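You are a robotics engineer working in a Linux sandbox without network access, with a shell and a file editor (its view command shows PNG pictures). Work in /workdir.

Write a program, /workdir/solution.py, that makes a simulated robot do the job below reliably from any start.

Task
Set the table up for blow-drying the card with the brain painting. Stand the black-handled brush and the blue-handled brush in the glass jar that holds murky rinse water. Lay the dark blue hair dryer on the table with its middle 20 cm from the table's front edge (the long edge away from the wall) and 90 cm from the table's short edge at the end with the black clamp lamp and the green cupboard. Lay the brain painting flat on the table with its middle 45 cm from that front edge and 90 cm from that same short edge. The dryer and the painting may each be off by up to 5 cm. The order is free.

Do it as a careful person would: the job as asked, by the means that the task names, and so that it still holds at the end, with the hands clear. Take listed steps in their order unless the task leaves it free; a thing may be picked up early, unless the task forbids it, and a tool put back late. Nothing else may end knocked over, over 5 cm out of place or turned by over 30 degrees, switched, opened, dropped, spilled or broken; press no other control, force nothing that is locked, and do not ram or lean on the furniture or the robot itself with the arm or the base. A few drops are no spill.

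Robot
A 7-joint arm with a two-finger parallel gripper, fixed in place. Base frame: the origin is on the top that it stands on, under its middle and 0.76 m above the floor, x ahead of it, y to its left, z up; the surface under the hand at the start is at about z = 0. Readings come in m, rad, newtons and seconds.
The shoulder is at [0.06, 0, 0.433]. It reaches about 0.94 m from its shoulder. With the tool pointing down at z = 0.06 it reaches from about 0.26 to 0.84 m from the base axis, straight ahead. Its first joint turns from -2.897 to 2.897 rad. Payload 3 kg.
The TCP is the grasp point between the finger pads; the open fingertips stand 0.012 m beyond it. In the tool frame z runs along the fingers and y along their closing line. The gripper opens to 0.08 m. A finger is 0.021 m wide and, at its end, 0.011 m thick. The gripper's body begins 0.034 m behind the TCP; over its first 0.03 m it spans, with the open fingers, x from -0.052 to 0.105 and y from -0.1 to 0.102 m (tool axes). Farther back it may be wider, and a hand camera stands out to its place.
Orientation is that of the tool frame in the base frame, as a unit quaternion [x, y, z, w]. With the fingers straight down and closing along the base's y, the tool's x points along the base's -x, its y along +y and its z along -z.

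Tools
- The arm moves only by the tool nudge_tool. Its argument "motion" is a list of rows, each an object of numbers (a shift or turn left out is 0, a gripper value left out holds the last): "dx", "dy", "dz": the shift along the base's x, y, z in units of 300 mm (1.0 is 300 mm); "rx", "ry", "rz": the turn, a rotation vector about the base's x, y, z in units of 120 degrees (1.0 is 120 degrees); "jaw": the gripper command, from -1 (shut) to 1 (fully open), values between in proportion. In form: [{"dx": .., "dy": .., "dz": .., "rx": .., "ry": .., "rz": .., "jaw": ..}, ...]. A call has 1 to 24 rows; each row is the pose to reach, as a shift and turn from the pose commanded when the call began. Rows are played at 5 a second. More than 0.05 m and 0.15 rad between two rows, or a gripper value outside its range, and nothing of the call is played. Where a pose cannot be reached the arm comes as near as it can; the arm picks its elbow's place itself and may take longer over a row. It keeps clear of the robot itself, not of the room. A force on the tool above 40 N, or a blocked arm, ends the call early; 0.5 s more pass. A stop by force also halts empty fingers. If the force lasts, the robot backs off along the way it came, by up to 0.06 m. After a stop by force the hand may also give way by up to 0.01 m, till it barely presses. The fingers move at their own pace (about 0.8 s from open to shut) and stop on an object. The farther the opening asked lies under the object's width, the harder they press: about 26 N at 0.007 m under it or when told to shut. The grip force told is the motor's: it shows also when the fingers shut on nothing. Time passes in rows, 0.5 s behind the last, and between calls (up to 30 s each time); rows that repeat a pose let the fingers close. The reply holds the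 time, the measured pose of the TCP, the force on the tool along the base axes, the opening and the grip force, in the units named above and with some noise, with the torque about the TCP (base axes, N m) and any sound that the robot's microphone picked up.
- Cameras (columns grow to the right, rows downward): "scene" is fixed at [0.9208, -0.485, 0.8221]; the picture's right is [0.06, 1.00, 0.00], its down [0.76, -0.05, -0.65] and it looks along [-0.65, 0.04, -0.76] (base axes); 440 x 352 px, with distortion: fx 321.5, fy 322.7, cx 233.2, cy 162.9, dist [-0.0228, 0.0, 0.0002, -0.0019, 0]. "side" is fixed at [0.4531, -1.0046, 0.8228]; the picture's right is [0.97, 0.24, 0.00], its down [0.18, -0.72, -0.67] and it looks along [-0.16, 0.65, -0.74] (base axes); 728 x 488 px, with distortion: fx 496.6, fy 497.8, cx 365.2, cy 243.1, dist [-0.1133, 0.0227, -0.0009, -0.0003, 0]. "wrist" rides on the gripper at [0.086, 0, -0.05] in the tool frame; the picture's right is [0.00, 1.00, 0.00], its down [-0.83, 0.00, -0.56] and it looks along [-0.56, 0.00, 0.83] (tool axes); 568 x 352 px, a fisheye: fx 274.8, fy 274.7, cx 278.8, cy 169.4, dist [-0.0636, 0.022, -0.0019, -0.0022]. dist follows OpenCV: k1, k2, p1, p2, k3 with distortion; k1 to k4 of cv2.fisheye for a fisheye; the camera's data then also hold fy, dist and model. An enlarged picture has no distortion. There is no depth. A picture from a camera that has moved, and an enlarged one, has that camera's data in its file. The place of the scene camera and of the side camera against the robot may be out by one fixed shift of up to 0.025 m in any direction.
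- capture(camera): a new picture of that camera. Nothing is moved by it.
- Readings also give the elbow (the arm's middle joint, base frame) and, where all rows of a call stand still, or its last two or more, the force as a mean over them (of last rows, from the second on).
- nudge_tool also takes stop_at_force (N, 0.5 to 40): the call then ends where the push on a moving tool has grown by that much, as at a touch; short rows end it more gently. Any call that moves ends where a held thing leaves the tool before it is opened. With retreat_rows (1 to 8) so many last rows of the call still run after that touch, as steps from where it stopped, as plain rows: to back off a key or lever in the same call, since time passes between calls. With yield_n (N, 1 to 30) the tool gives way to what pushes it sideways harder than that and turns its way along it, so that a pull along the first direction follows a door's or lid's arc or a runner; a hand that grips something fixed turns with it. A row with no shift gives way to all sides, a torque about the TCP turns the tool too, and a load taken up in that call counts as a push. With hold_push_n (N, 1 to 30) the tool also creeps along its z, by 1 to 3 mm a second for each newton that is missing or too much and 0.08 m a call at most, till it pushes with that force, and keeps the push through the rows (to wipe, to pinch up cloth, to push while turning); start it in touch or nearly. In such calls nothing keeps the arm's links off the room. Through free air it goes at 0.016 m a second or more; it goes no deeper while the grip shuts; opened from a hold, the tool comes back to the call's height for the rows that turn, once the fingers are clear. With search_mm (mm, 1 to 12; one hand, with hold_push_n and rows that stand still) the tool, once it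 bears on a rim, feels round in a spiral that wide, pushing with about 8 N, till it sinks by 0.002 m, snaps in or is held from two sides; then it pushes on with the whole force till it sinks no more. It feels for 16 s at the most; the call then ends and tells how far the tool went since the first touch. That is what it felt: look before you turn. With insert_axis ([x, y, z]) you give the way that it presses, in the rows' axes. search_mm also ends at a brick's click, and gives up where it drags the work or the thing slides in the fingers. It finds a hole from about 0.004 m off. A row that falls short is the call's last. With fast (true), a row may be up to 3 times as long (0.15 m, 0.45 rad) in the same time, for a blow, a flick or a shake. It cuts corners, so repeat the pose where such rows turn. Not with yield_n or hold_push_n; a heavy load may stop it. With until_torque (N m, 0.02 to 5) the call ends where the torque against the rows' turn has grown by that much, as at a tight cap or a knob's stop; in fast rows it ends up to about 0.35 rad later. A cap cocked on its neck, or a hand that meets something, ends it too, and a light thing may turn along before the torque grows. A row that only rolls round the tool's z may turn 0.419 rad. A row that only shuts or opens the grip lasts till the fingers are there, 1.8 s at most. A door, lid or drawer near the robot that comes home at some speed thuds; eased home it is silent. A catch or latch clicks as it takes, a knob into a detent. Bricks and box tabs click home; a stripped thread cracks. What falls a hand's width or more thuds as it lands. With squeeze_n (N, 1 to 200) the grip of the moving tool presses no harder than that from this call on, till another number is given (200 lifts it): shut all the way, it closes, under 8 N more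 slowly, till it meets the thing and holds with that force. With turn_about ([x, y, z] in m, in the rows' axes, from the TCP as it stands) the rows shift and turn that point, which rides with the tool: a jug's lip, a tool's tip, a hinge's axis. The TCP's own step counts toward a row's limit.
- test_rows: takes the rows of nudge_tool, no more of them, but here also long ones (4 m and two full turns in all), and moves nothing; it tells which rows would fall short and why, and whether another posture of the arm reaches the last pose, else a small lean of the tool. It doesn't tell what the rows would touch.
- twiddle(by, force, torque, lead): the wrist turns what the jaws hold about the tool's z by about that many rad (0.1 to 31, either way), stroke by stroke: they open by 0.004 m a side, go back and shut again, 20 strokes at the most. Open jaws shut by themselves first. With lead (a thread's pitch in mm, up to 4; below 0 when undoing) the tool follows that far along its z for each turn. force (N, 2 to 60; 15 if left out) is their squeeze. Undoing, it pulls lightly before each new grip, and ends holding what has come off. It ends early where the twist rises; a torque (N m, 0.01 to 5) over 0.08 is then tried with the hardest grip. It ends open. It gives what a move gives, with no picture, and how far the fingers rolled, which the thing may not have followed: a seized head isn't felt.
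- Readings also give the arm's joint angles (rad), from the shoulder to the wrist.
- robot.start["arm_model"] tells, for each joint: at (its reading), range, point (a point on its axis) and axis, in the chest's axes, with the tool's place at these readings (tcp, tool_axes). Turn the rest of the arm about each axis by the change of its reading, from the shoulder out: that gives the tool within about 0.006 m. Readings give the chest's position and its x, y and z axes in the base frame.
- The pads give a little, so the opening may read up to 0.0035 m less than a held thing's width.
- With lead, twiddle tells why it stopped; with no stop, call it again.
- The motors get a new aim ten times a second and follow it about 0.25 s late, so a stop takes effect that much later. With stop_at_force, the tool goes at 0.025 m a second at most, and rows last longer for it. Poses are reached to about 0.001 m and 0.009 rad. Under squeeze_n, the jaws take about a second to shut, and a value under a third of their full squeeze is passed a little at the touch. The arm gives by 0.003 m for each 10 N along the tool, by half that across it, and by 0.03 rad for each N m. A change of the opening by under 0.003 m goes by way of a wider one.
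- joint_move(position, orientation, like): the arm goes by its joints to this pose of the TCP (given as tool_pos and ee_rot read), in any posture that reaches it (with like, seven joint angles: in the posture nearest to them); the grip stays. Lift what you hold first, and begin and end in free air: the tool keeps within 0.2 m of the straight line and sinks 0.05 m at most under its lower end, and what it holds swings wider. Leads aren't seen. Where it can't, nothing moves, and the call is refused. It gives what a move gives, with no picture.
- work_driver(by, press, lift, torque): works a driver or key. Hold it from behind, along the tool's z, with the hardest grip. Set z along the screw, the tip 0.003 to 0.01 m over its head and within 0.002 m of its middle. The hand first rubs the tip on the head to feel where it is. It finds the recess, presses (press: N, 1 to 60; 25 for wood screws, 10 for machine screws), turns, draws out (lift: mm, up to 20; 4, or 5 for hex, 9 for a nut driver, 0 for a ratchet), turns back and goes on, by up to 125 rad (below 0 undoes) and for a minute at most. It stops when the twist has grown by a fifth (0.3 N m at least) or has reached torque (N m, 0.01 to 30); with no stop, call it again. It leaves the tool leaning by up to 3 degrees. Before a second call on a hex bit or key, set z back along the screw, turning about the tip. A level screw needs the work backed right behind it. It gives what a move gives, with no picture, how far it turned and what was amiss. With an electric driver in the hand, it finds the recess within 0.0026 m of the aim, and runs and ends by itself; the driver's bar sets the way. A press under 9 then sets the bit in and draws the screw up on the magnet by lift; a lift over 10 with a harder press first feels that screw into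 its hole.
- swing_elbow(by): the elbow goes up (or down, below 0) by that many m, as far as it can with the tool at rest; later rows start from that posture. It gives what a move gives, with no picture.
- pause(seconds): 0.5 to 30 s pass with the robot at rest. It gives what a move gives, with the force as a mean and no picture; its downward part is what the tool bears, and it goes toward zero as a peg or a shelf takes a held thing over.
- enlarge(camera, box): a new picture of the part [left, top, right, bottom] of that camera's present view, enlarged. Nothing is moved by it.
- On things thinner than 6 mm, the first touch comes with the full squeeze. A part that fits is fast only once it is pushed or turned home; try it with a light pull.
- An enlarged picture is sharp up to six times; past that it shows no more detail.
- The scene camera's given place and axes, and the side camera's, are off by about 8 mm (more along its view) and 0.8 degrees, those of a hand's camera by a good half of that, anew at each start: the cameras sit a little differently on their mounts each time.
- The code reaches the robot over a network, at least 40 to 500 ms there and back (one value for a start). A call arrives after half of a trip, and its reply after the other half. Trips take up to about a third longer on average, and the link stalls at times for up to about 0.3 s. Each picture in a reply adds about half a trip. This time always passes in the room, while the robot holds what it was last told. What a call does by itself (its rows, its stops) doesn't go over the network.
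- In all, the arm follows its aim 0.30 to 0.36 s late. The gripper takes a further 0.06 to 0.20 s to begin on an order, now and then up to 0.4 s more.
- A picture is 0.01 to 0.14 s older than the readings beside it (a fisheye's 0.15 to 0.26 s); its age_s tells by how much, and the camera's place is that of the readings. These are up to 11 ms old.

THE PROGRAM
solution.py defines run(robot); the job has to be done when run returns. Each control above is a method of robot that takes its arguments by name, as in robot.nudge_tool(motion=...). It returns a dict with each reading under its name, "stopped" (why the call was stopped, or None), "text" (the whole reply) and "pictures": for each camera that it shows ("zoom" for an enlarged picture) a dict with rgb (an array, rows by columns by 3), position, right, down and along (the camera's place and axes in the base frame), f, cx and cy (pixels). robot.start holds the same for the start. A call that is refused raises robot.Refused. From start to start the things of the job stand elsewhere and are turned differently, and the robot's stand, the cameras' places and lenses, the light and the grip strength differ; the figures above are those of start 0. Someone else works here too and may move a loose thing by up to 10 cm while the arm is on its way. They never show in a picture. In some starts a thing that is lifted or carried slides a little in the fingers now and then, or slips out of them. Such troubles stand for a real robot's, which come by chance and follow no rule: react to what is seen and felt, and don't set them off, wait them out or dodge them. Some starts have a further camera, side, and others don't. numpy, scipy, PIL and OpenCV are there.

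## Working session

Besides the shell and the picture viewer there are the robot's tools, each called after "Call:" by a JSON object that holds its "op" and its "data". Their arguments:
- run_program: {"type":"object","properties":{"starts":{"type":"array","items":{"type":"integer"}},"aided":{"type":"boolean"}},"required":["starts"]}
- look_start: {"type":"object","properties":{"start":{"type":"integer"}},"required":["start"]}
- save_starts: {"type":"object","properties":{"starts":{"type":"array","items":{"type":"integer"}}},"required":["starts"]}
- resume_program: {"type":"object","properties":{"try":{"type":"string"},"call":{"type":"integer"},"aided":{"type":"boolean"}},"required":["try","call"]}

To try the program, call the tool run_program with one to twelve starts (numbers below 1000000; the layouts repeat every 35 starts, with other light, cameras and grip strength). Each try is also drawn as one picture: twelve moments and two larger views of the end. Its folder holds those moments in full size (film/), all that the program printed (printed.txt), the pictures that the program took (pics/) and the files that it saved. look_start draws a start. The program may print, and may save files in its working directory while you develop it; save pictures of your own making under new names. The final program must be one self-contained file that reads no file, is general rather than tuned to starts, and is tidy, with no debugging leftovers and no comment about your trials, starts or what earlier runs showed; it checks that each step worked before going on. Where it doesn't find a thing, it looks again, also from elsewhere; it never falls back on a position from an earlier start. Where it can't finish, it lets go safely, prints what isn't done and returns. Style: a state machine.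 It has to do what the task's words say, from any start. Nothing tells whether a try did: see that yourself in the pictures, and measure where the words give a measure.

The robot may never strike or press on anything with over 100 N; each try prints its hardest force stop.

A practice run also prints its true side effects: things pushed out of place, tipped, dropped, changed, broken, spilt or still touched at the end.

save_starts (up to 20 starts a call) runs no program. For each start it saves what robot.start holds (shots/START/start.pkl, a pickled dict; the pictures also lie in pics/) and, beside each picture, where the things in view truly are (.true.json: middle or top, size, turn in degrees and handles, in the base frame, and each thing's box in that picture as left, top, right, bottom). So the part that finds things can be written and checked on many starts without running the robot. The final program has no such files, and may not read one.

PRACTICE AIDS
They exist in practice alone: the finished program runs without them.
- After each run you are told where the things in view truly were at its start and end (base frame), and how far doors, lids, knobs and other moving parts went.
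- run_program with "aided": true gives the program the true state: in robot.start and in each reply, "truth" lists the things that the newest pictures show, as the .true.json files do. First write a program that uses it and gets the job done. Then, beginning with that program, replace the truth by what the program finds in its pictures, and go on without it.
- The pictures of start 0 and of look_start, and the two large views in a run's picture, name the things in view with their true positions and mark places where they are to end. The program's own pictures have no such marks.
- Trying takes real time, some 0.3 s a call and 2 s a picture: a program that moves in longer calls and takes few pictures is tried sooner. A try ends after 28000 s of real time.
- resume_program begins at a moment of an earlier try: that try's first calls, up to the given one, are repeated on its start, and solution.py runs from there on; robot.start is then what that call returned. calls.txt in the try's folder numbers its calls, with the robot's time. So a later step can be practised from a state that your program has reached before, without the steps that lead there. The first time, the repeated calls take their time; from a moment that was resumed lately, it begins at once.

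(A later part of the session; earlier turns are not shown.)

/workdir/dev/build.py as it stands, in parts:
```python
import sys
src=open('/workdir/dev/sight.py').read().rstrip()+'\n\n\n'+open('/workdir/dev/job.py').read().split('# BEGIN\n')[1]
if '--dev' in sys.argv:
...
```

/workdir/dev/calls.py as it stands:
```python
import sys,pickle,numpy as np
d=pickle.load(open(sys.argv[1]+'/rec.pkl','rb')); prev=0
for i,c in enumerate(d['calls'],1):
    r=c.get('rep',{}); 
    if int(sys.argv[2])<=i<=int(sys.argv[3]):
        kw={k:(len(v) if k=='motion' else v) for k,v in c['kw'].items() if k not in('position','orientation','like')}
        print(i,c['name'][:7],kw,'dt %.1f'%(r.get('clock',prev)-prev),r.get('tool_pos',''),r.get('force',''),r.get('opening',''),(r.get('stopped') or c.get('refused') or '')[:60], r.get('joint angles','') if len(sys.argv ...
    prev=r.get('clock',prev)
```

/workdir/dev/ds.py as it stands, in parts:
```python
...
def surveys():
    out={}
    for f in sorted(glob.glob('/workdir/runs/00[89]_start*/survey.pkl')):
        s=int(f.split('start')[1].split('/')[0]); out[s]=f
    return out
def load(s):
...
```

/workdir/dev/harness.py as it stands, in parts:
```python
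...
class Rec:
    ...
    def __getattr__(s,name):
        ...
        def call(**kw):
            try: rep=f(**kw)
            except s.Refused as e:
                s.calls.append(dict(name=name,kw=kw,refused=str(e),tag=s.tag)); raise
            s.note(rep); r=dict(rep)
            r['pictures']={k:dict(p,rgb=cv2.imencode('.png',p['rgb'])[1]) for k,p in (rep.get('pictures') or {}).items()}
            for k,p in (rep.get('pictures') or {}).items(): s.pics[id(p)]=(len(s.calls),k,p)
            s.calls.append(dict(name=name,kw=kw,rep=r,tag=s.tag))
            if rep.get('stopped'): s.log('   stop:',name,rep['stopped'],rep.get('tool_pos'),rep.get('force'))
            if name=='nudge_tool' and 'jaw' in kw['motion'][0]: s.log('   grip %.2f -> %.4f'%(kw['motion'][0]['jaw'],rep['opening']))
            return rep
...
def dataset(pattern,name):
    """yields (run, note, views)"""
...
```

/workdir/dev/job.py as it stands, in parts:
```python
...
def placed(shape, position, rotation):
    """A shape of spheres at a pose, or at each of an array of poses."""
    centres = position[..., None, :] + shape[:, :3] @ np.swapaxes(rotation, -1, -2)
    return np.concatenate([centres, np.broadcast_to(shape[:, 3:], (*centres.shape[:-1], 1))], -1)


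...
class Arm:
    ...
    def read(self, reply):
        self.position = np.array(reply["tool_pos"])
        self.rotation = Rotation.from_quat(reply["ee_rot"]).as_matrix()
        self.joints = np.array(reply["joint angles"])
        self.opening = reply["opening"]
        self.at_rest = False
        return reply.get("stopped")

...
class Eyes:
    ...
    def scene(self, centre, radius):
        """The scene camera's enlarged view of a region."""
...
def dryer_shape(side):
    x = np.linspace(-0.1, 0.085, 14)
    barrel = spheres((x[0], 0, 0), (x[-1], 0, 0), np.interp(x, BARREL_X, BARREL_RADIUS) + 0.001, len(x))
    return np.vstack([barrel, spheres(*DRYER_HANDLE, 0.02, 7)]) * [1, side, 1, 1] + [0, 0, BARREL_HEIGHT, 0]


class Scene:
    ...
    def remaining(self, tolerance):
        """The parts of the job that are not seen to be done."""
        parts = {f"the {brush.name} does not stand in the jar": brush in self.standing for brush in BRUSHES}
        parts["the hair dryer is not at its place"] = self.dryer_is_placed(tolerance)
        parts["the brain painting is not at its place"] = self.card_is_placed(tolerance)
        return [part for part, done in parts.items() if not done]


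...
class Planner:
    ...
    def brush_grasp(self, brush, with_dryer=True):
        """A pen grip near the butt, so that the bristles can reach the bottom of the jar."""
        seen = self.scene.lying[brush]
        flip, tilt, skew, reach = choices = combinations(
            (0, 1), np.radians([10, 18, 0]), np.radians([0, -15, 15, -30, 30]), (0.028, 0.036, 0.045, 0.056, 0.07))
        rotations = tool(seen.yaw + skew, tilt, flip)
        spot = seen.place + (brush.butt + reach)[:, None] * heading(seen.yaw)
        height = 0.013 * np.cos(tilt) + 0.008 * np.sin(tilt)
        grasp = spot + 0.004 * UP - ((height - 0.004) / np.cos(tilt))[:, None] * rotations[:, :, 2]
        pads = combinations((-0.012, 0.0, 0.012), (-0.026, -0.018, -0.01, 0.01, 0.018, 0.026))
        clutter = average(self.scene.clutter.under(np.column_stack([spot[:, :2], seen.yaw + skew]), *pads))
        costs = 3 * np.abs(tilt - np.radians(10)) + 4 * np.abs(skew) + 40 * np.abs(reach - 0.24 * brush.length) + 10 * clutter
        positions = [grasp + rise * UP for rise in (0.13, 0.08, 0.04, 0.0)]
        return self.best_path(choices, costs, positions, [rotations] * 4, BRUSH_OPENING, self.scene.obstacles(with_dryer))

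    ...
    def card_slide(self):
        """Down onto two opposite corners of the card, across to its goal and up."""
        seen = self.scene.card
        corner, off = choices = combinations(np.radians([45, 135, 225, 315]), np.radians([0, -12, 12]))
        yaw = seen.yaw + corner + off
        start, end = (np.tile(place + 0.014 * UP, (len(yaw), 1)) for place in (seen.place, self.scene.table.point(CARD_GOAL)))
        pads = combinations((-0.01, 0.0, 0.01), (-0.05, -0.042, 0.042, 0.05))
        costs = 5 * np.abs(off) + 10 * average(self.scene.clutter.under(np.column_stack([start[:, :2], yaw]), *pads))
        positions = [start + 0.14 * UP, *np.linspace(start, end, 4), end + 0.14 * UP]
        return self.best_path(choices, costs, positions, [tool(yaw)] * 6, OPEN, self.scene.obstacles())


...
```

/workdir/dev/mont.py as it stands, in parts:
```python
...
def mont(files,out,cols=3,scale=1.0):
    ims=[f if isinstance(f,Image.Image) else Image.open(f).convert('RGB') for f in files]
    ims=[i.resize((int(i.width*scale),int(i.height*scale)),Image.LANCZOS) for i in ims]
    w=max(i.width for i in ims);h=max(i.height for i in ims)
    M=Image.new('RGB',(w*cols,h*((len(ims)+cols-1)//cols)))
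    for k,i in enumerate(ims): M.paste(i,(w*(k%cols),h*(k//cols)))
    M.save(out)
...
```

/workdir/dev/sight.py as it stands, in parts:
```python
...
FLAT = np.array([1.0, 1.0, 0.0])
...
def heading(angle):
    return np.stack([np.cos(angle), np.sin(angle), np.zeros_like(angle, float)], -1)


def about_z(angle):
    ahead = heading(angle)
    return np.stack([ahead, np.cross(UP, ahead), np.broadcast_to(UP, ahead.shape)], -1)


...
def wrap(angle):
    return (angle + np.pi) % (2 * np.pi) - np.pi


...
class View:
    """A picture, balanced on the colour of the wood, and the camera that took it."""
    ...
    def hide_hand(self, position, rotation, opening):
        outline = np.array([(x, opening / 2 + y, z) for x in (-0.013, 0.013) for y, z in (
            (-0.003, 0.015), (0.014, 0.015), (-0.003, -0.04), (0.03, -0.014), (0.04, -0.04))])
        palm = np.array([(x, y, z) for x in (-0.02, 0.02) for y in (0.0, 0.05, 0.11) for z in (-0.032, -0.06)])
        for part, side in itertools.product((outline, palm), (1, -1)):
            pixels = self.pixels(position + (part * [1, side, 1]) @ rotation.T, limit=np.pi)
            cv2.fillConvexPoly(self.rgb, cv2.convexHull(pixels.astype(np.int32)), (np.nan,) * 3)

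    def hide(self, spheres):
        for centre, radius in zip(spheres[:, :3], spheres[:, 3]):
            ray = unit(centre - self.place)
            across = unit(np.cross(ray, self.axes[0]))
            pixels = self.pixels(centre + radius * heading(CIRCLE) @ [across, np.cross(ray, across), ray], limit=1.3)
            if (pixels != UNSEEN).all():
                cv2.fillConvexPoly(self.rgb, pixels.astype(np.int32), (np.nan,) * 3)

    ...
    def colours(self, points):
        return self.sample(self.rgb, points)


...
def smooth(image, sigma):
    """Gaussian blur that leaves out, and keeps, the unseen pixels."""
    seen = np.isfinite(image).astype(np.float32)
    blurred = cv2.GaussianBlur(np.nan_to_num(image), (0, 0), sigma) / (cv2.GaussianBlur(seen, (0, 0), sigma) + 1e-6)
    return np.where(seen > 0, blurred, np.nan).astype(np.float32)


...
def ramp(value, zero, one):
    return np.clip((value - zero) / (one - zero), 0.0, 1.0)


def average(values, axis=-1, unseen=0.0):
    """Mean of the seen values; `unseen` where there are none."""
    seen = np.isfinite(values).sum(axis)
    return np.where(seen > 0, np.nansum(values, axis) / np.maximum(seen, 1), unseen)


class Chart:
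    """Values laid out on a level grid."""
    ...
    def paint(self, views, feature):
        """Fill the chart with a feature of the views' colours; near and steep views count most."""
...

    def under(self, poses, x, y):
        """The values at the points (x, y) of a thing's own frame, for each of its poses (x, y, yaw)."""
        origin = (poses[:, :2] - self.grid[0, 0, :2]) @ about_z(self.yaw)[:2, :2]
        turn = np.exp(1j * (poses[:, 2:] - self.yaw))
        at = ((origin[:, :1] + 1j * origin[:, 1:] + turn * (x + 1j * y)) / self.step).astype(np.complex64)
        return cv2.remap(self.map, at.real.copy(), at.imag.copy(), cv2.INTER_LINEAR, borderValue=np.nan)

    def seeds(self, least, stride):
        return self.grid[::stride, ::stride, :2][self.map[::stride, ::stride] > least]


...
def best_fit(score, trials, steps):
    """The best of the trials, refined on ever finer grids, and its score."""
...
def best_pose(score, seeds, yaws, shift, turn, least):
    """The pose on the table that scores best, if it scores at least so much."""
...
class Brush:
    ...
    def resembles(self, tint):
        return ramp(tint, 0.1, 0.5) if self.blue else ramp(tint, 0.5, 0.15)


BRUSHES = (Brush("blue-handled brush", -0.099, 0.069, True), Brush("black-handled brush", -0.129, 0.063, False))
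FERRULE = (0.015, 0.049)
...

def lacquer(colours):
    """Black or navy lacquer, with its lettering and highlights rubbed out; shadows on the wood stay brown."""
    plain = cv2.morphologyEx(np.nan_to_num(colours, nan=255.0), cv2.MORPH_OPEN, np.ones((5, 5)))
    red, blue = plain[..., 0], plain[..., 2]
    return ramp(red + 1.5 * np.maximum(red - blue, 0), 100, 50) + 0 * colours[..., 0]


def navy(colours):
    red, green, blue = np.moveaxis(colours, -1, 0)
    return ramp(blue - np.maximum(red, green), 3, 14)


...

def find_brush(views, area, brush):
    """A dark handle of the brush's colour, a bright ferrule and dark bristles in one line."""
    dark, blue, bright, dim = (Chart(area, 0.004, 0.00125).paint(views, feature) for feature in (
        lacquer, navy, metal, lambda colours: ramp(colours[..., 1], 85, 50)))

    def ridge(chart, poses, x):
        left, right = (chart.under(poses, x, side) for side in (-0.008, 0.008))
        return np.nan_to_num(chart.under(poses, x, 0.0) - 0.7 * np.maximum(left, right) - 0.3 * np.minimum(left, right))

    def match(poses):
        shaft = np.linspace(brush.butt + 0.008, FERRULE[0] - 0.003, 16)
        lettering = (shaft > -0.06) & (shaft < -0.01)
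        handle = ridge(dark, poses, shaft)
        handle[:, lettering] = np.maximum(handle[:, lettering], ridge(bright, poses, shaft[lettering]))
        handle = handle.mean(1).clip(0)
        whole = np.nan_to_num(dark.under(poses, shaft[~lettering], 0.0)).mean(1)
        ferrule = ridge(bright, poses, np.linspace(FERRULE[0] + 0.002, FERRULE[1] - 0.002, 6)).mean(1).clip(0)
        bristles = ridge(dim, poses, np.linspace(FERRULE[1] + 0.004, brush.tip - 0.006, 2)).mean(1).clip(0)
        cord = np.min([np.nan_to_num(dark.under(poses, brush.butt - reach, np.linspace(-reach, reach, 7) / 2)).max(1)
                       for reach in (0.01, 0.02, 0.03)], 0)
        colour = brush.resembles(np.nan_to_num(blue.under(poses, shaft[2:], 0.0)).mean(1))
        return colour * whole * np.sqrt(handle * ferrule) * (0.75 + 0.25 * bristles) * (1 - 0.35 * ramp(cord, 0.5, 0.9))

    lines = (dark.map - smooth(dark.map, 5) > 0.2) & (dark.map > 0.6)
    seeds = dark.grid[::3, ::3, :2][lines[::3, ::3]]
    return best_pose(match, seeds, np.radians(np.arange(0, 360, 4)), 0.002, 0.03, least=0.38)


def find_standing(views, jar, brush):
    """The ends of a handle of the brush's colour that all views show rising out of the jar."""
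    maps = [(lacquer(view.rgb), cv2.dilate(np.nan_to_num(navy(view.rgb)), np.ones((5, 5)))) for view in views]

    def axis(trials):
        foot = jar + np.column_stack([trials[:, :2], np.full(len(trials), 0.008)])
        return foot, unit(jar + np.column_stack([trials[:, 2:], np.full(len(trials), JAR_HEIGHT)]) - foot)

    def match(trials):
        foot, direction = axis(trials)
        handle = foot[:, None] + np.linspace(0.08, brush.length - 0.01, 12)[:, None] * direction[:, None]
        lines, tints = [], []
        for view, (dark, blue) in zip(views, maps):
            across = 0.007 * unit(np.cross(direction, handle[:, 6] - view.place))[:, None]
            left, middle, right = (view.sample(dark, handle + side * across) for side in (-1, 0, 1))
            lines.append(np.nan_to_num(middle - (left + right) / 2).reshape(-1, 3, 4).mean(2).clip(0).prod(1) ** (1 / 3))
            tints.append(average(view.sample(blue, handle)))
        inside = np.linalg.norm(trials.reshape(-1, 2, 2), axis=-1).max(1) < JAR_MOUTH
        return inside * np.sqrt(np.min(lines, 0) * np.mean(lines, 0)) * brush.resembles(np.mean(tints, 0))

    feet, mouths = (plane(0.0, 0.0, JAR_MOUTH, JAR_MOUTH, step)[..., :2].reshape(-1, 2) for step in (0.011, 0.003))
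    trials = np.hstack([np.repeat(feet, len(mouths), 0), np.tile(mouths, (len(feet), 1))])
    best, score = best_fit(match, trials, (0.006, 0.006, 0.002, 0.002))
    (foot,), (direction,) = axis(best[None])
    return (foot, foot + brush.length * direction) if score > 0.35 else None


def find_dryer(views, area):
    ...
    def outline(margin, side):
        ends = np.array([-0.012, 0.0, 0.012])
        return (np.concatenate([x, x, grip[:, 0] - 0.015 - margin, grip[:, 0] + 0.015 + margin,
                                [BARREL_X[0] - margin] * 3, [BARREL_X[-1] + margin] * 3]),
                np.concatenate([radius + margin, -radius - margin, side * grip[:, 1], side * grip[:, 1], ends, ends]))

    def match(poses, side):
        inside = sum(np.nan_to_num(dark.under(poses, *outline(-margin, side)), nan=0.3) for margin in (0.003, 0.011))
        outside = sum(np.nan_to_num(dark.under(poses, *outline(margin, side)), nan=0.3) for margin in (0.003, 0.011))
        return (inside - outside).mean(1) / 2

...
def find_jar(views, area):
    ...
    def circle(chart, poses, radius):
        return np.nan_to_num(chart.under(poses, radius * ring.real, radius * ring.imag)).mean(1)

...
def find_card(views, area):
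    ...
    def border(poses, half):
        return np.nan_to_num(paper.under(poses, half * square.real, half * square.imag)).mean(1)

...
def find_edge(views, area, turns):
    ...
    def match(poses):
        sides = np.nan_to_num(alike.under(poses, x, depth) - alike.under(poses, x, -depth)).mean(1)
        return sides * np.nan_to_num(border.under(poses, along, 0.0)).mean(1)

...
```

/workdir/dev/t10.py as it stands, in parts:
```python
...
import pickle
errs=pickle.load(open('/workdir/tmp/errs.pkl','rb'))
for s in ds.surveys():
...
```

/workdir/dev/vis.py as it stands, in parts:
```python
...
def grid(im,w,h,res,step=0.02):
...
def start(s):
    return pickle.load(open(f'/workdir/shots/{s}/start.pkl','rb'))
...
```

```bash
cd /workdir; sed -i "s/rec.log('   stop:',name,rep\['stopped'\]/XX/; s/s.log('   stop:',name,rep\['stopped'\]/s.log('   stop:',rep['stopped'][11:62]/" dev/harness.py; grep -vE "stop:|standing|find_jar|find_card|grip -0|grip 1" runs/011_start2/log.txt | cut -c1-150 | head -60; python3 dev/calls.py runs/011_start0 96 101;  python3 dev/calls.py runs/011_start5 67 72; python3 dev/calls.py runs/011_start7 68 72; grep -E "GRASP_B|find_brush" runs/011_start{0,5,7}/log.txt | cut -c10-140
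```

```text
[  0     0] FIND_TABLE  
[ 19    24]    find_edge  5 score 0.67   2.1s
[ 25    33]    find_edge  7 score 0.79   0.4s
[ 25    33]    table err [-3.  2.] yaw -0.08
[ 25    33] SURVEY  
[ 46    56]    find_dryer  10 score 0.58  err [3 4 2] 1.7s
[ 53    70]    find_brush blue- 5 score 0.89  err [0 2 1] 6.2s
[ 53    70]    find_brush black 5 score 0.47  err [  75   96 -166] 9.9s
[ 53    70] CHOOSE  
[ 53    70] GRASP_BRUSH blue-handled brush [1.    0.175 0.    0.036]
[ 57    88]    find_brush blue- 1 score 0.86  err [-2  2  1] 0.4s
[ 62   101]    grip -1.00 -> 0.0047
[ 63   103] STAND_BRUSH blue-handled brush 
[ 69   114]    find_brush blue- 1 score 0.28 NONE  0.5s
[ 69   114]    hold: seen-believed tip None true-believed mid [1. 0. 0.] true-seen None open 0.0047
[ 72   121]    find_brush blue- 1 score 0.20 NONE  0.6s
[ 72   121]    hold: seen-believed tip None true-believed mid [ 1. -1.  0.] true-seen None open 0.0047
[ 86   143] CHOOSE  
[ 86   143] GRASP_BRUSH black-handled brush [1.    0.175 0.    0.045]
[ 90   151]    find_brush black 1 score 0.49  err [  76   99 -165] 0.7s
[ 95   165]    grip -1.00 -> 0.0051
[ 96   167] STAND_BRUSH black-handled brush 
[102   178]    find_brush black 1 score 0.19 NONE  0.5s
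[102   178]    hold: seen-believed tip None true-believed mid [ 254. -330.  -17.] true-seen None open 0.0051
[105   185]    find_brush black 1 score 0.29 NONE  0.8s
[105   185]    hold: seen-believed tip None true-believed mid [ 143. -331.  -55.] true-seen None open 0.0051
[119   206] RECOVER  
[121   211] SURVEY  
[144   234]    find_dryer  10 score 0.69  err [ -5 -11   1] 1.4s
[151   249] CHOOSE  
[151   249] GRASP_DRYER  [13 30]
[155   256]    find_dryer  1 score 0.60  err [ -4 -15  -1] 0.2s
[158   268]    grip -1.00 -> 0.0663
[159   270] LAY_DRYER  
[169   292]    find_dryer  2 score 0.76  err [-2 -1 -1] 0.3s
[169   292] CHOOSE  
[169   292] GRASP_DRYER  [ 5 33]
[173   298]    find_dryer  1 score 0.59  err [-136   49   -1] 0.2s
[176   309]    grip -1.00 -> 0.0643
[177   312] LAY_DRYER  
[188   329]    find_dryer  2 score 0.67  err [-2  0 -1] 0.4s
[188   329] CHOOSE  
[188   329] SLIDE_CARD  [0.785 0.   ]
[199   353] CHOOSE  
[199   353] SURVEY  
[221   375]    find_dryer  10 score 0.62  err [-1  1  0] 1.3s
[229   390]    find_brush black 5 score 0.47  err [-1  1 -1] 4.0s
[229   390] CHOOSE  
[229   390] GRASP_BRUSH black-handled brush [0.    0.175 0.    0.045]
[233   402]    find_brush black 1 score 0.60  err [ 3  2 -1] 0.3s
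[238   415]    grip -1.00 -> 0.0049
[239   417] STAND_BRUSH black-handled brush 
[243   423]    find_brush black 1 score 0.21 NONE  0.5s
[243   423]    hold: seen-believed tip None true-believed mid [ 3.  1. -0.] true-seen None open 0.0049
[246   429]    find_brush black 1 score 0.18 NONE  0.3s
[246   429]    hold: seen-believed tip None true-believed mid [ 3.  1. -0.] true-seen None open 0.0049
[258   446] CHOOSE  
[258   446] SURVEY  
[280   469]    find_dryer  10 score 0.61  err [-2  2  1] 1.4s
[280   469] CHOOSE  
96 nudge_t {'motion': 3} dt 3.1 [0.3135, -0.4988, 0.1446] [0.0, 0.6, 0.0] 0.0262  
97 nudge_t {'motion': 3} dt 1.5 [0.3146, -0.5001, 0.1445] [0.1, -0.7, 0.1] 0.0262  
98 nudge_t {'motion': 13, 'stop_at_force': 4} dt 6.1 [0.3155, -0.5007, 0.0228] [0.3, -0.2, 0.4] 0.0262  
99 nudge_t {'motion': 9, 'stop_at_force': 3} dt 2.0 [0.3153, -0.4998, 0.0147] [-0.5, -0.1, -0.2] 0.0262 stopped in row 7: the force on the tool passed its limit at  
100 nudge_t {'motion': 3} dt 1.8 [0.3152, -0.5006, 0.0186] [-1.0, 0.4, 9.0] 0.0002  
101 nudge_t {'motion': 3} dt 2.7 [0.3153, -0.5003, 0.019] [-0.4, -0.4, -0.8] 0.0259  
67 nudge_t {'motion': 3} dt 2.9 [0.3618, -0.4035, 0.1439] [0.1, -0.4, 0.2] 0.026  
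68 nudge_t {'motion': 3} dt 1.3 [0.3614, -0.4034, 0.1449] [-0.6, 0.5, -0.2] 0.026  
69 nudge_t {'motion': 13, 'stop_at_force': 4} dt 6.1 [0.3623, -0.4022, 0.0207] [-0.2, 0.3, -0.5] 0.026  
70 nudge_t {'motion': 8, 'stop_at_force': 3} dt 1.9 [0.3624, -0.4023, 0.0137] [-0.6, 0.0, 1.0] 0.026 stopped in row 6: the force on the tool changed by as much a 
71 nudge_t {'motion': 3} dt 1.5 [0.3624, -0.4022, 0.0136] [-0.3, -0.5, 0.3] 0.0002  
72 nudge_t {'motion': 3} dt 1.8 [0.3624, -0.4023, 0.0137] [1.1, 0.6, -0.9] 0.026  
68 nudge_t {'motion': 3} dt 2.7 [0.2344, -0.6746, 0.1441] [-0.1, 0.1, 0.9] 0.0256  
69 nudge_t {'motion': 3} dt 1.3 [0.2355, -0.6765, 0.1441] [0.7, -0.7, 0.8] 0.0256  
70 nudge_t {'motion': 13, 'stop_at_force': 4} dt 6.2 [0.2346, -0.6765, 0.0209] [0.3, 0.3, -0.5] 0.0256  
71 nudge_t {'motion': 8, 'stop_at_force': 3} dt 1.2 [0.2345, -0.6768, 0.0205] [-0.4, -0.2, 0.2] 0.0256 stopped in row 3: the force on the tool changed by as much a 
72 nudge_t {'motion': 3} dt 1.3 [0.2346, -0.6768, 0.0205] [-0.2, 0.1, 0.1] 0.0256  
start0/log.txt:[ 61    88]    find_brush blue- 5 score 0.88  err [-2  1  1] 10.2s
start0/log.txt:[ 61    88]    find_brush black 5 score 0.62  err [-3  3  0] 4.3s
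start0/log.txt:[ 61    88] GRASP_BRUSH blue-handled brush [1.    0.175 0.    0.036]
start0/log.txt:[ 65   105]    find_brush blue- 1 score 0.86  err [2 0 0] 0.5s
start0/log.txt:[ 77   130]    find_brush blue- 1 score 0.26 NONE  0.3s
start0/log.txt:[ 80   138]    find_brush blue- 1 score 0.18 NONE  0.4s
start0/log.txt:[ 92   159] GRASP_BRUSH black-handled brush [0.    0.314 0.262 0.028]
start0/log.txt:[ 95   165]    find_brush black 1 score 0.66  err [-2  2  0] 0.8s
start0/log.txt:[100   180] PRINT GRASP_BRUSH: the fingers have not closed on the black-handled brush
start0/log.txt:[139   240]    find_brush black 5 score 0.63  err [-3  1  1] 5.0s
start0/log.txt:[139   240] GRASP_BRUSH black-handled brush [0.    0.314 0.262 0.045]
start0/log.txt:[143   253]    find_brush black 1 score 0.61  err [-3  3  0] 0.4s
start0/log.txt:[154   278]    find_brush black 1 score 0.21 NONE  0.3s
start0/log.txt:[157   286]    find_brush black 1 score 0.30 NONE  0.4s
start5/log.txt:[ 62    82]    find_brush blue- 5 score 0.80  err [-1 -1  1] 7.2s
start5/log.txt:[ 62    82]    find_brush black 5 score 0.76  err [1 1 0] 6.2s
start5/log.txt:[ 62    82] GRASP_BRUSH black-handled brush [1.    0.175 0.    0.045]
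start5/log.txt:[ 66    98]    find_brush black 1 score 0.56  err [1 1 0] 0.7s
start5/log.txt:[ 71   112] PRINT GRASP_BRUSH: the fingers have not closed on the black-handled brush
start5/log.txt:[107   160]    find_brush blue- 5 score 0.81  err [ 0 -2  0] 4.3s
start5/log.txt:[107   160]    find_brush black 5 score 0.83  err [ 0  2 -1] 4.8s
start5/log.txt:[107   160] GRASP_BRUSH black-handled brush [1.    0.175 0.    0.045]
start5/log.txt:[111   178]    find_brush black 1 score 0.46  err [ 0  2 -1] 1.0s
start5/log.txt:[117   194] PRINT GRASP_BRUSH: a motion ended early (stopped in row 9: the held thing left the tool; the commanded p
start5/log.txt:[153   241]    find_brush blue- 5 score 0.81  err [ 0 -2  0] 4.4s
start5/log.txt:[153   241]    find_brush black 5 score 0.76  err [2 0 0] 4.5s
start5/log.txt:[153   241] GRASP_BRUSH black-handled brush [1.    0.175 0.    0.045]
start5/log.txt:[157   258]    find_brush black 1 score 0.48  err [2 1 0] 0.7s
start5/log.txt:[169   283]    find_brush black 1 score 0.27 NONE  0.4s
start5/log.txt:[172   291]    find_brush black 1 score 0.17 NONE  0.5s
start5/log.txt:[224   367]    find_brush blue- 5 score 0.83  err [-1 -3  0] 4.3s
start5/log.txt:[266   425]    find_brush blue- 7 score 0.77  err [ 0 -1  0] 5.5s
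start5/log.txt:[300   477]    find_brush blue- 5 score 0.80  err [ 0 -2  0] 4.3s
start7/log.txt:[ 63    88]    find_brush blue- 5 score 0.89  err [-1 -1  0] 9.9s
start7/log.txt:[ 63    88]    find_brush black 5 score 0.75  err [ 2 -1 -1] 5.1s
start7/log.txt:[ 63    88] GRASP_BRUSH blue-handled brush [1.    0.175 0.    0.036]
start7/log.txt:[ 67   104]    find_brush blue- 1 score 0.76  err [ 0 -4 -1] 0.4s
start7/log.txt:[ 71   115] PRINT GRASP_BRUSH: something lies under the fingertips
start7/log.txt:[111   174]    find_brush blue- 5 score 0.90  err [ 1 -3  1] 4.0s
start7/log.txt:[111   174]    find_brush black 5 score 0.68  err [ 1 -1 -1] 4.0s
start7/log.txt:[111   174] GRASP_BRUSH blue-handled brush [1.    0.    0.    0.045]
start7/log.txt:[115   190]    find_brush blue- 1 score 0.61  err [ 1 -3  0] 0.4s
start7/log.txt:[129   219]    find_brush blue- 1 score 0.34 NONE  0.3s
start7/log.txt:[132   227]    find_brush blue- 1 score 0.22 NONE  0.3s
start7/log.txt:[145   248] GRASP_BRUSH black-handled brush [1.    0.175 0.    0.045]
start7/log.txt:[149   256]    find_brush black 1 score 0.50  err [ 1  0 -1] 0.5s
start7/log.txt:[161   282]    find_brush black 1 score 0.23 NONE  0.5s
start7/log.txt:[164   290]    find_brush black 1 score 0.24 NONE  0.5s
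```

```bash
cd /workdir; cat > dev/v1.py <<'E'
import sys; sys.path.insert(0,'/workdir/dev')
from sight import *; import harness,mont
from PIL import Image
NAMES={'blue-handled brush':'round brush','black-handled brush':'flat brush'}
B={b.name:b for b in BRUSHES}
def im(x): return Image.fromarray(np.nan_to_num(x).clip(0,255).astype('u1'))
def rgbchart(views,area,step=0.001,z=0.004):
    return np.stack([Chart(area,z,step).paint(views,lambda c:c[...,k]).map for k in range(3)],-1)[::-1]
if __name__=='__main__':
    out=[]
    for run,n,vs in harness.dataset('011_start2','find_brush'):
        if n['args'][0].startswith('black') and not n['held'] and n['call']<100:
            c=np.array(n['truth']['flat brush']['centre'])
            out.append(im(rgbchart(vs,(c+[0.03,0.05,0],0.785,0.22,0.15),0.0006)))
            if len(vs)==1: out.append(im(vs[0].rgb))
    mont.mont(out,'/workdir/tmp/a.png',2)
E
python3 dev/v1.py
```

```text
(no output)
```

View /workdir/tmp/a.png

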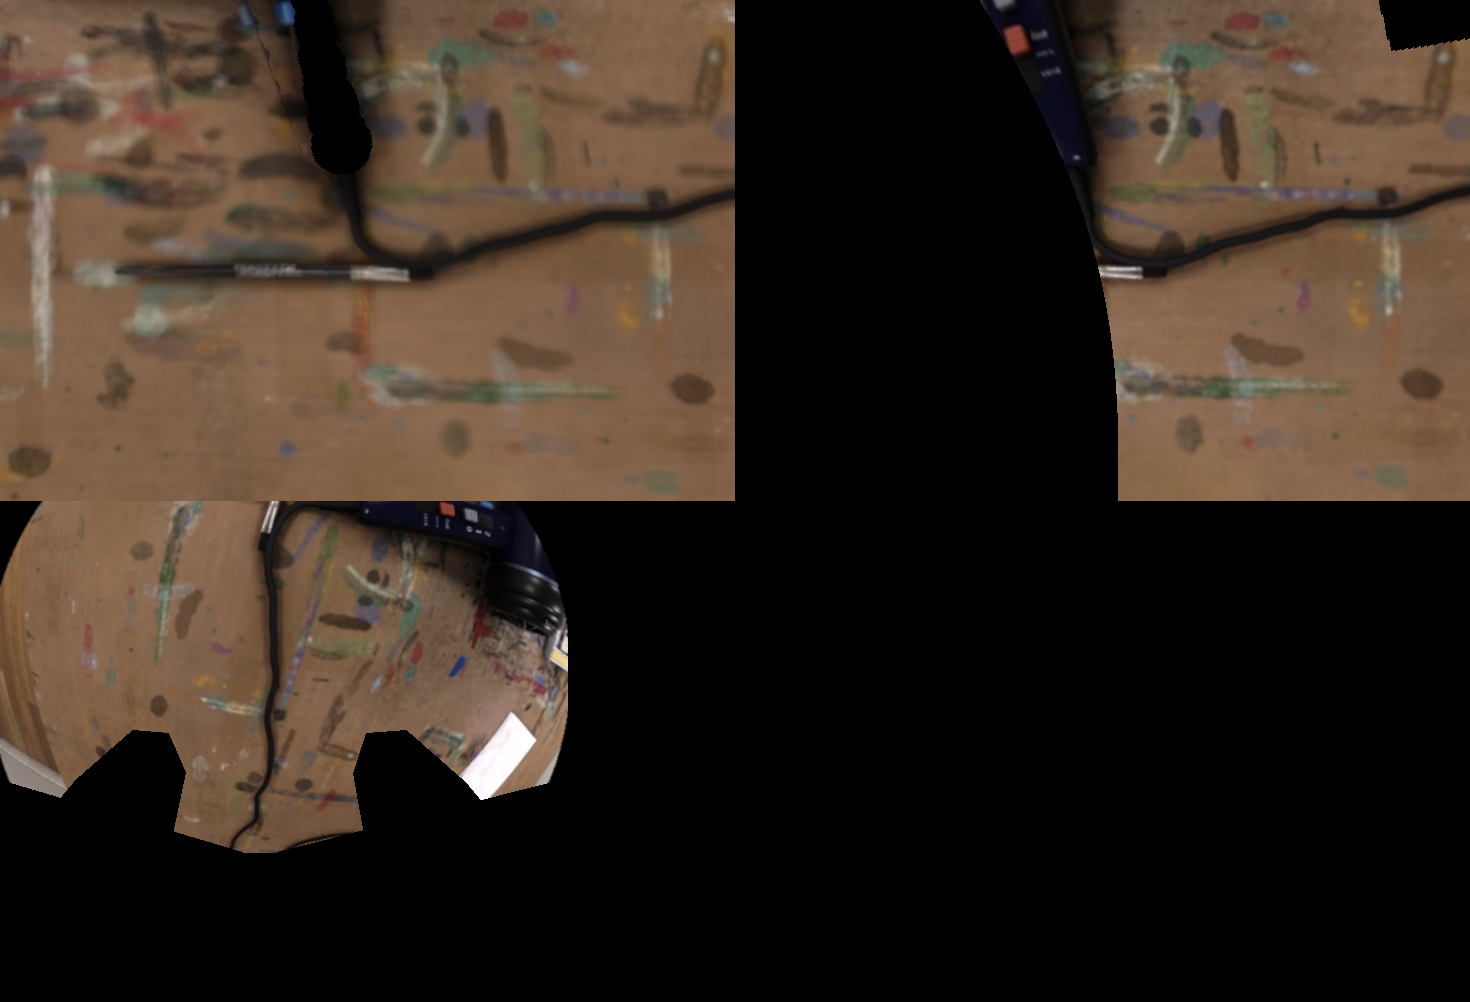

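```bash
cd /workdir; cat > dev/e1.py <<'E'
# margins of find_brush
import sys; sys.path.insert(0,'/workdir/dev')
import sight; from v1 import *; import ds,pickle,time
def cases(pattern,old=True):
    if old:
        errs=pickle.load(open('/workdir/tmp/errs.pkl','rb'))
        for s in ds.surveys():
            d=ds.load(s); vs=[]
            y=np.radians(d['T']['hair dryer']['yaw']); import job
            sp=job.placed(job.dryer_shape(1),np.array(d['T']['hair dryer']['centre'])*FLAT+about_z(y)@[0,.071,0],about_z(y))
            for sh in d['shots']:
                if sh['tag'][0]=='Z':
                    v=View(sh['pic'],errs[s]); v.hide_hand(sh['p'],sh['R'],sh['opening']); v.hide(sp); vs.append(v)
            for b in BRUSHES: yield 'old%d'%s,b,vs,(d['o']+d['R']@[.78,.35,0],d['yaw'],.52,.37),d['T']
    for run,n,vs in harness.dataset(pattern,'find_brush'):
        if not n['held']: yield run+':%d'%n['call'],B[n['args'][0]],vs,n['area'],n['truth']
def margins(b,vs,area,T):
    got={}
    def bp(score,seeds,yaws,*a,**k): got.update(score=score,seeds=seeds,yaws=yaws,a=a)
    keep=sight.best_pose; sight.best_pose=bp; sight.find_brush(vs,area,b); sight.best_pose=keep
    t=T[NAMES[b.name]]; y=np.radians(t['yaw']); o=np.array(t['centre'])*FLAT-(b.tip+b.butt)/2*heading(y)
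    near=lambda p:(np.linalg.norm(p[:,:2]-o[:2],axis=1)<0.03)&(np.abs(wrap(p[:,2]-y))<0.25)
    tr=best_fit(lambda p:got['score'](p)*near(p),np.array([[*o[:2],y]]),(0.002,0.002,0.03))
    f=keep(lambda p:got['score'](p)*~near(p),got['seeds'],got['yaws'],0.002,0.03,least=-1)
    return tr[1],(f.score if f else 0),f
if __name__=='__main__':
    which=sys.argv[2] if len(sys.argv)>2 else 'b'
    out=[]
    for name,b,vs,area,T in cases(sys.argv[1],len(sys.argv)<4):
        if b.name.startswith(which):
            t,f,_=margins(b,vs,area,T); out.append('%s %s%d %.2f/%.2f'%(name.replace('_start','s'),b.name[:3],len(vs),t,f))
    print(' | '.join(out))
E
time python3 dev/e1.py '011*' bla
```

```text
old0 bla3 0.67/0.47 | old2 bla3 0.47/0.44 | old3 bla3 0.00/0.28 | old41 bla3 0.63/0.42 | old44 bla3 0.74/0.30 | old46 bla3 0.63/0.47 | old48 bla3 0.74/0.25 | old51 bla3 0.79/0.29 | old55 bla3 0.56/0.15 | old56 bla3 0.00/0.32 | old57 bla3 0.72/0.35 | old58 bla3 0.71/0.50 | 011s0:61 bla5 0.62/0.35 | 011s0:95 bla1 0.66/0.48 | 011s0:139 bla5 0.62/0.33 | 011s0:143 bla1 0.61/0.26 | 011s2:53 bla5 0.46/0.47 | 011s2:90 bla1 0.00/0.49 | 011s2:229 bla5 0.47/0.30 | 011s2:233 bla1 0.60/0.29 | 011s5:62 bla5 0.76/0.38 | 011s5:66 bla1 0.56/0.24 | 011s5:107 bla5 0.82/0.38 | 011s5:111 bla1 0.46/0.29 | 011s5:153 bla5 0.77/0.38 | 011s5:157 bla1 0.44/0.23 | 011s7:63 bla5 0.75/0.36 | 011s7:111 bla5 0.68/0.28 | 011s7:149 bla1 0.51/0.20
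real	1m33.830s
user	1m24.969s
sys	0m10.140s
```

```bash
cd /workdir; cat > dev/e2.py <<'E'
from e1 import *
from PIL import ImageDraw
out=[]
for name,b,vs,area,T in cases(sys.argv[1],len(sys.argv)<4):
    if not b.name.startswith(sys.argv[2]): continue
    t,fs,f=margins(b,vs,area,T)
    tt=T[NAMES[b.name]]; y=np.radians(tt['yaw']); o=np.array(tt['centre'])*FLAT-(b.tip+b.butt)/2*heading(y)
    for p,yaw,sc in((o,y,t),(f.place,f.yaw,fs)) if f else ():
        i=im(rgbchart(vs,(p-0.04*heading(yaw),yaw,0.135,0.018),0.0007)); ImageDraw.Draw(i).text((2,2),'%s %.2f'%(name,sc),fill='yellow'); out.append(i)
mont.mont(out,'/workdir/tmp/a.png',4)
E
cd dev; python3 e2.py '011*' bla
```

```text
(no output)
```

View /workdir/tmp/a.png

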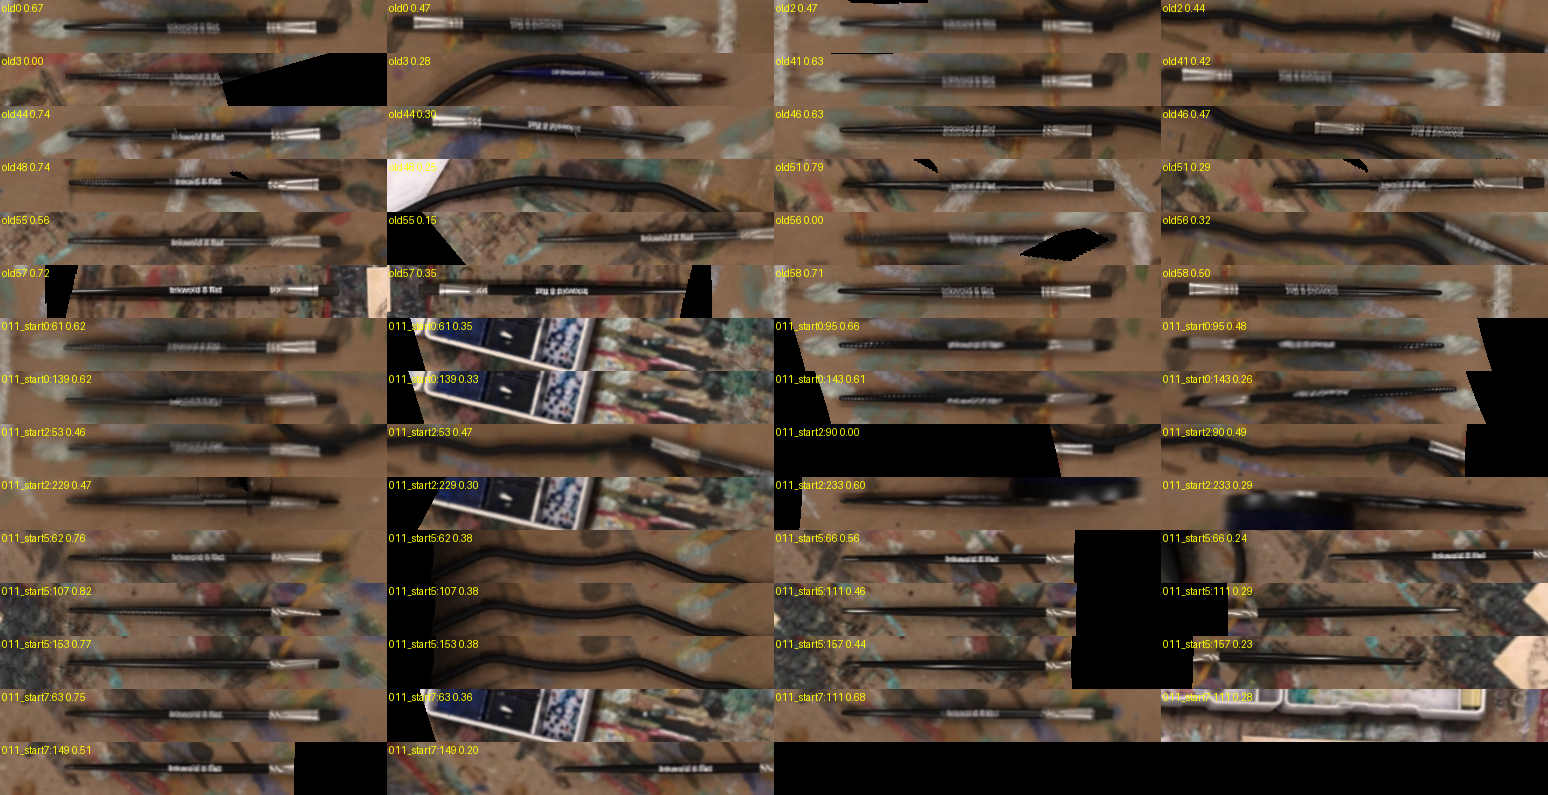

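```bash
cd /workdir; python3 - <<'E'
s=open('dev/sight.py').read()
a=s.index('def lacquer'); b=s.index('def navy')
s=s[:a]+'''def lacquer(colours):
    """Black or navy lacquer, with its lettering and highlights rubbed out; shadows on the wood stay brown."""
    plain = cv2.morphologyEx(np.nan_to_num(colours, nan=255.0), cv2.MORPH_OPEN, np.ones((5, 5)))
    red, blue = plain[..., 0], plain[..., 2]
    return ramp(red + 2.2 * np.maximum(red - blue, 0), 115, 65) + 0 * colours[..., 0]


'''+s[b:]
a=s.index('def find_brush'); b=s.index('def find_standing')
s=s[:a]+'''def find_brush(views, area, brush):
    """A dark handle of the brush's colour, a bright ferrule and dark bristles in one line; unlike the cord, it ends."""
    dark, blue, bright, dim = (Chart(area, 0.004, 0.00125).paint(views, feature) for feature in (
        lacquer, navy, metal, lambda colours: ramp(colours[..., 1], 85, 50)))
    shaft = np.linspace(brush.butt + 0.008, FERRULE[0] - 0.003, 16)
    lettering = (shaft > -0.06) & (shaft < -0.01)
    arc = np.exp(1j * np.linspace(-1.1, 1.1, 9))

    def match(poses):
        handle = dark.ridge(poses, shaft)
        handle[:, lettering] = np.maximum(handle[:, lettering], bright.ridge(poses, shaft[lettering]))
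        whole = dark.under(poses, shaft[~lettering], 0.0).mean(1)
        ferrule = bright.ridge(poses, np.linspace(FERRULE[0] + 0.002, FERRULE[1] - 0.002, 6)).mean(1)
        bristles = dim.under(poses, np.linspace(FERRULE[1] + 0.004, brush.tip - 0.006, 2), 0.0).mean(1)
        beyond = np.min([dark.under(poses, brush.butt - reach * arc.real, reach * arc.imag).max(1)
                         for reach in (0.008, 0.016, 0.024)], 0)
        colour = brush.resembles(blue.under(poses, shaft[2:], 0.0).mean(1))
        if len(poses)==1: find_brush.info=[int(100*v[0]) for v in (handle.mean(1),whole,ferrule,bristles,beyond,colour)]
        return (colour * whole * (handle.mean(1).clip(0) * ferrule.clip(0)) ** 0.5 * (0.5 + 0.5 * bristles)
                * (1 - (0.2 if brush.blue else 0.5) * ramp(beyond, 0.4, 0.9)))

    lines = (dark.map - smooth(dark.map, 5) > 0.2) & (dark.map > 0.6)
    seeds = dark.grid[::3, ::3, :2][lines[::3, ::3]]
    return best_pose(match, seeds, np.radians(np.arange(0, 360, 4)), 0.002, 0.03, least=0.38)


'''+s[b:]
s=s.replace('''    def under(self, poses, x, y):
        """The values at the points (x, y) of a thing's own frame, for each of its poses (x, y, yaw)."""''','''    def under(self, poses, x, y, unseen=0.0):
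        """The values at the points (x, y) of a thing's own frame, for each of its poses (x, y, yaw)."""''')
s=s.replace('''        return cv2.remap(self.map, at.real.copy(), at.imag.copy(), cv2.INTER_LINEAR, borderValue=np.nan)

    def seeds(self, least, stride):
        return self.grid[::stride, ::stride, :2][self.map[::stride, ::stride] > least]
''','''        values = cv2.remap(self.map, at.real.copy(), at.imag.copy(), cv2.INTER_LINEAR, borderValue=np.nan)
        return np.where(np.isnan(values), np.float32(unseen), values)

    def ridge(self, poses, x):
        """How far the values on a thing's axis stand out from those a brush's width to either side."""
        left, right = (self.under(poses, x, side) for side in (-0.008, 0.008))
        return self.under(poses, x, 0.0) - 0.7 * np.maximum(left, right) - 0.3 * np.minimum(left, right)
''')
s=s.replace("np.nan_to_num(dark.under(poses, *outline(-margin, side)), nan=0.3)","dark.under(poses, *outline(-margin, side), unseen=0.3)")
s=s.replace("np.nan_to_num(dark.under(poses, *outline(margin, side)), nan=0.3)","dark.under(poses, *outline(margin, side), unseen=0.3)")
s=s.replace("np.nan_to_num(chart.under(poses, radius * ring.real, radius * ring.imag)).mean(1)","chart.under(poses, radius * ring.real, radius * ring.imag).mean(1)")
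s=s.replace("np.nan_to_num(paper.under(poses, half * square.real, half * square.imag)).mean(1)","paper.under(poses, half * square.real, half * square.imag).mean(1)")
s=s.replace("np.nan_to_num(alike.under(poses, x, depth) - alike.under(poses, x, -depth)).mean(1)","np.nan_to_num(alike.under(poses, x, depth, np.nan) - alike.under(poses, x, -depth, np.nan)).mean(1)")
s=s.replace("np.nan_to_num(border.under(poses, along, 0.0)).mean(1)","border.under(poses, along, 0.0).mean(1)")
open('dev/sight.py','w').write(s)
s=open('dev/job.py').read()
s=s.replace("average(self.scene.clutter.under(np.column_stack([spot[:, :2], seen.yaw + skew]), *pads))","self.scene.clutter.under(np.column_stack([spot[:, :2], seen.yaw + skew]), *pads).mean(1)")
s=s.replace("average(self.scene.clutter.under(np.column_stack([start[:, :2], yaw]), *pads))","self.scene.clutter.under(np.column_stack([start[:, :2], yaw]), *pads).mean(1)")
open('dev/job.py','w').write(s)
s=open('dev/e1.py').read()
s=s.replace("    return tr[1],(f.score if f else 0),f","    margins.info=[]\n    for p in (tr[0],[*f.place[:2],f.yaw]) if f else ():\n        got['score'](np.array([p])); margins.info.append(getattr(sight.find_brush,'info',''))\n    return tr[1],(f.score if f else 0),f")
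s=s.replace("out.append('%s %s%d %.2f/%.2f'%(name.replace('_start','s'),b.name[:3],len(vs),t,f))","out.append('%s %s%d %.2f/%.2f'%(name.replace('_start','s'),b.name[:3],len(vs),t,f)+(str(margins.info) if t<0.55 or f>0.33 else ''))")
open('dev/e1.py','w').write(s)
E
cd dev; (python3 e1.py '011*' blu > ../tmp/o1 &  python3 e1.py '011*' bla; wait; cat ../tmp/o1)
```

```text
old0 bla3 0.77/0.36[[76, 91, 92, 100, 0, 100], [74, 99, 46, 22, 0, 100]] | old2 bla3 0.65/0.46[[77, 77, 89, 100, 0, 100], [84, 91, 57, 71, 55, 100]] | old3 bla3 0.00/0.27[[46, 56, 0, 0, 0, 100], [23, 71, 63, 100, 33, 98]] | old41 bla3 0.75/0.33 | old44 bla3 0.79/0.26 | old46 bla3 0.77/0.49[[84, 99, 70, 100, 0, 100], [49, 89, 60, 99, 31, 100]] | old48 bla3 0.91/0.28 | old51 bla3 0.85/0.25 | old55 bla3 0.67/0.21 | old56 bla3 0.12/0.27[[80, 83, 10, 0, 0, 100], [85, 93, 22, 91, 70, 100]] | old57 bla3 0.90/0.41[[90, 99, 90, 100, 0, 100], [51, 66, 74, 100, 0, 100]] | old58 bla3 0.80/0.43[[84, 93, 86, 100, 0, 100], [84, 92, 30, 84, 0, 100]] | 011s0:61 bla5 0.71/0.43[[65, 90, 94, 100, 0, 100], [41, 97, 46, 98, 0, 100]] | 011s0:95 bla1 0.74/0.33[[87, 99, 63, 100, 0, 100], [78, 97, 59, 0, 0, 100]] | 011s0:139 bla5 0.70/0.40[[68, 93, 82, 100, 0, 100], [40, 96, 41, 99, 0, 100]] | 011s0:143 bla1 0.64/0.23 | 011s2:53 bla5 0.65/0.50[[70, 84, 83, 100, 0, 100], [80, 87, 49, 86, 44, 100]] | 011s2:90 bla1 0.00/0.35[[0, 0, 60, 100, 0, 100], [70, 77, 37, 78, 39, 100]] | 011s2:229 bla5 0.53/0.35[[81, 86, 46, 98, 0, 100], [36, 94, 39, 94, 0, 100]] | 011s2:233 bla1 0.65/0.35[[79, 99, 56, 97, 0, 100], [50, 92, 29, 96, 0, 100]] | 011s5:62 bla5 0.84/0.40[[80, 98, 91, 100, 0, 100], [41, 95, 43, 94, 0, 100]] | 011s5:66 bla1 0.38/0.31[[89, 99, 66, 0, 0, 100], [50, 47, 83, 100, 0, 100]] | 011s5:107 bla5 0.83/0.41[[78, 99, 88, 100, 38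, 100], [42, 96, 43, 95, 0, 100]] | 011s5:111 bla1 0.32/0.39[[72, 92, 64, 0, 21, 100], [35, 94, 48, 97, 0, 100]] | 011s5:153 bla5 0.78/0.43[[78, 99, 77, 100, 39, 100], [43, 97, 47, 93, 0, 100]] | 011s5:157 bla1 0.32/0.39[[84, 100, 47, 0, 39, 100], [43, 93, 42, 93, 0, 100]] | 011s7:63 bla5 0.86/0.42[[80, 98, 95, 100, 0, 100], [40, 96, 46, 100, 0, 100]] | 011s7:111 bla5 0.79/0.33 | 011s7:149 bla1 0.33/0.20[[92, 99, 48, 0, 0, 100], [47, 30, 97, 100, 0, 100]]
old0 blu3 0.94/0.38[[99, 100, 88, 100, 0, 100], [66, 57, 68, 97, 0, 100]] | old2 blu3 0.95/0.42[[99, 100, 90, 100, 0, 100], [65, 69, 60, 96, 0, 98]] | old3 blu3 0.65/0.19 | old41 blu3 0.98/0.28 | old44 blu3 0.99/0.36[[99, 99, 99, 100, 0, 100], [67, 67, 43, 99, 0, 100]] | old46 blu3 0.88/0.25 | old48 blu3 0.93/0.38[[98, 99, 87, 99, 0, 100], [58, 88, 48, 100, 100, 100]] | old51 blu3 0.96/0.55[[98, 100, 93, 100, 0, 100], [84, 88, 52, 85, 0, 100]] | old55 blu3 0.97/0.26 | old56 blu3 0.87/0.21 | old57 blu3 0.97/0.30 | old58 blu3 0.69/0.22 | 011s0:61 blu5 0.91/0.28 | 011s0:65 blu1 0.75/0.27 | 011s2:53 blu5 0.94/0.30 | 011s2:57 blu1 0.75/0.20 | 011s5:62 blu5 0.95/0.33 | 011s5:107 blu5 0.92/0.33 | 011s5:153 blu5 0.91/0.33[[97, 100, 84, 100, 0, 100], [63, 66, 42, 100, 7, 96]] | 011s5:224 blu5 0.96/0.33[[96, 99, 97, 100, 0, 100], [67, 68, 38, 93, 6, 99]] | 011s5:266 blu7 0.90/0.29 | 011s5:300 blu5 0.88/0.35[[99, 100, 78, 100, 0, 100], [70, 71, 34, 99, 0, 100]] | 011s7:63 blu5 0.93/0.27 | 011s7:67 blu1 0.73/0.20 | 011s7:111 blu5 0.96/0.27 | 011s7:115 blu1 0.41/0.20[[100, 100, 66, 0, 0, 100], [45, 44, 42, 100, 0, 100]]
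```

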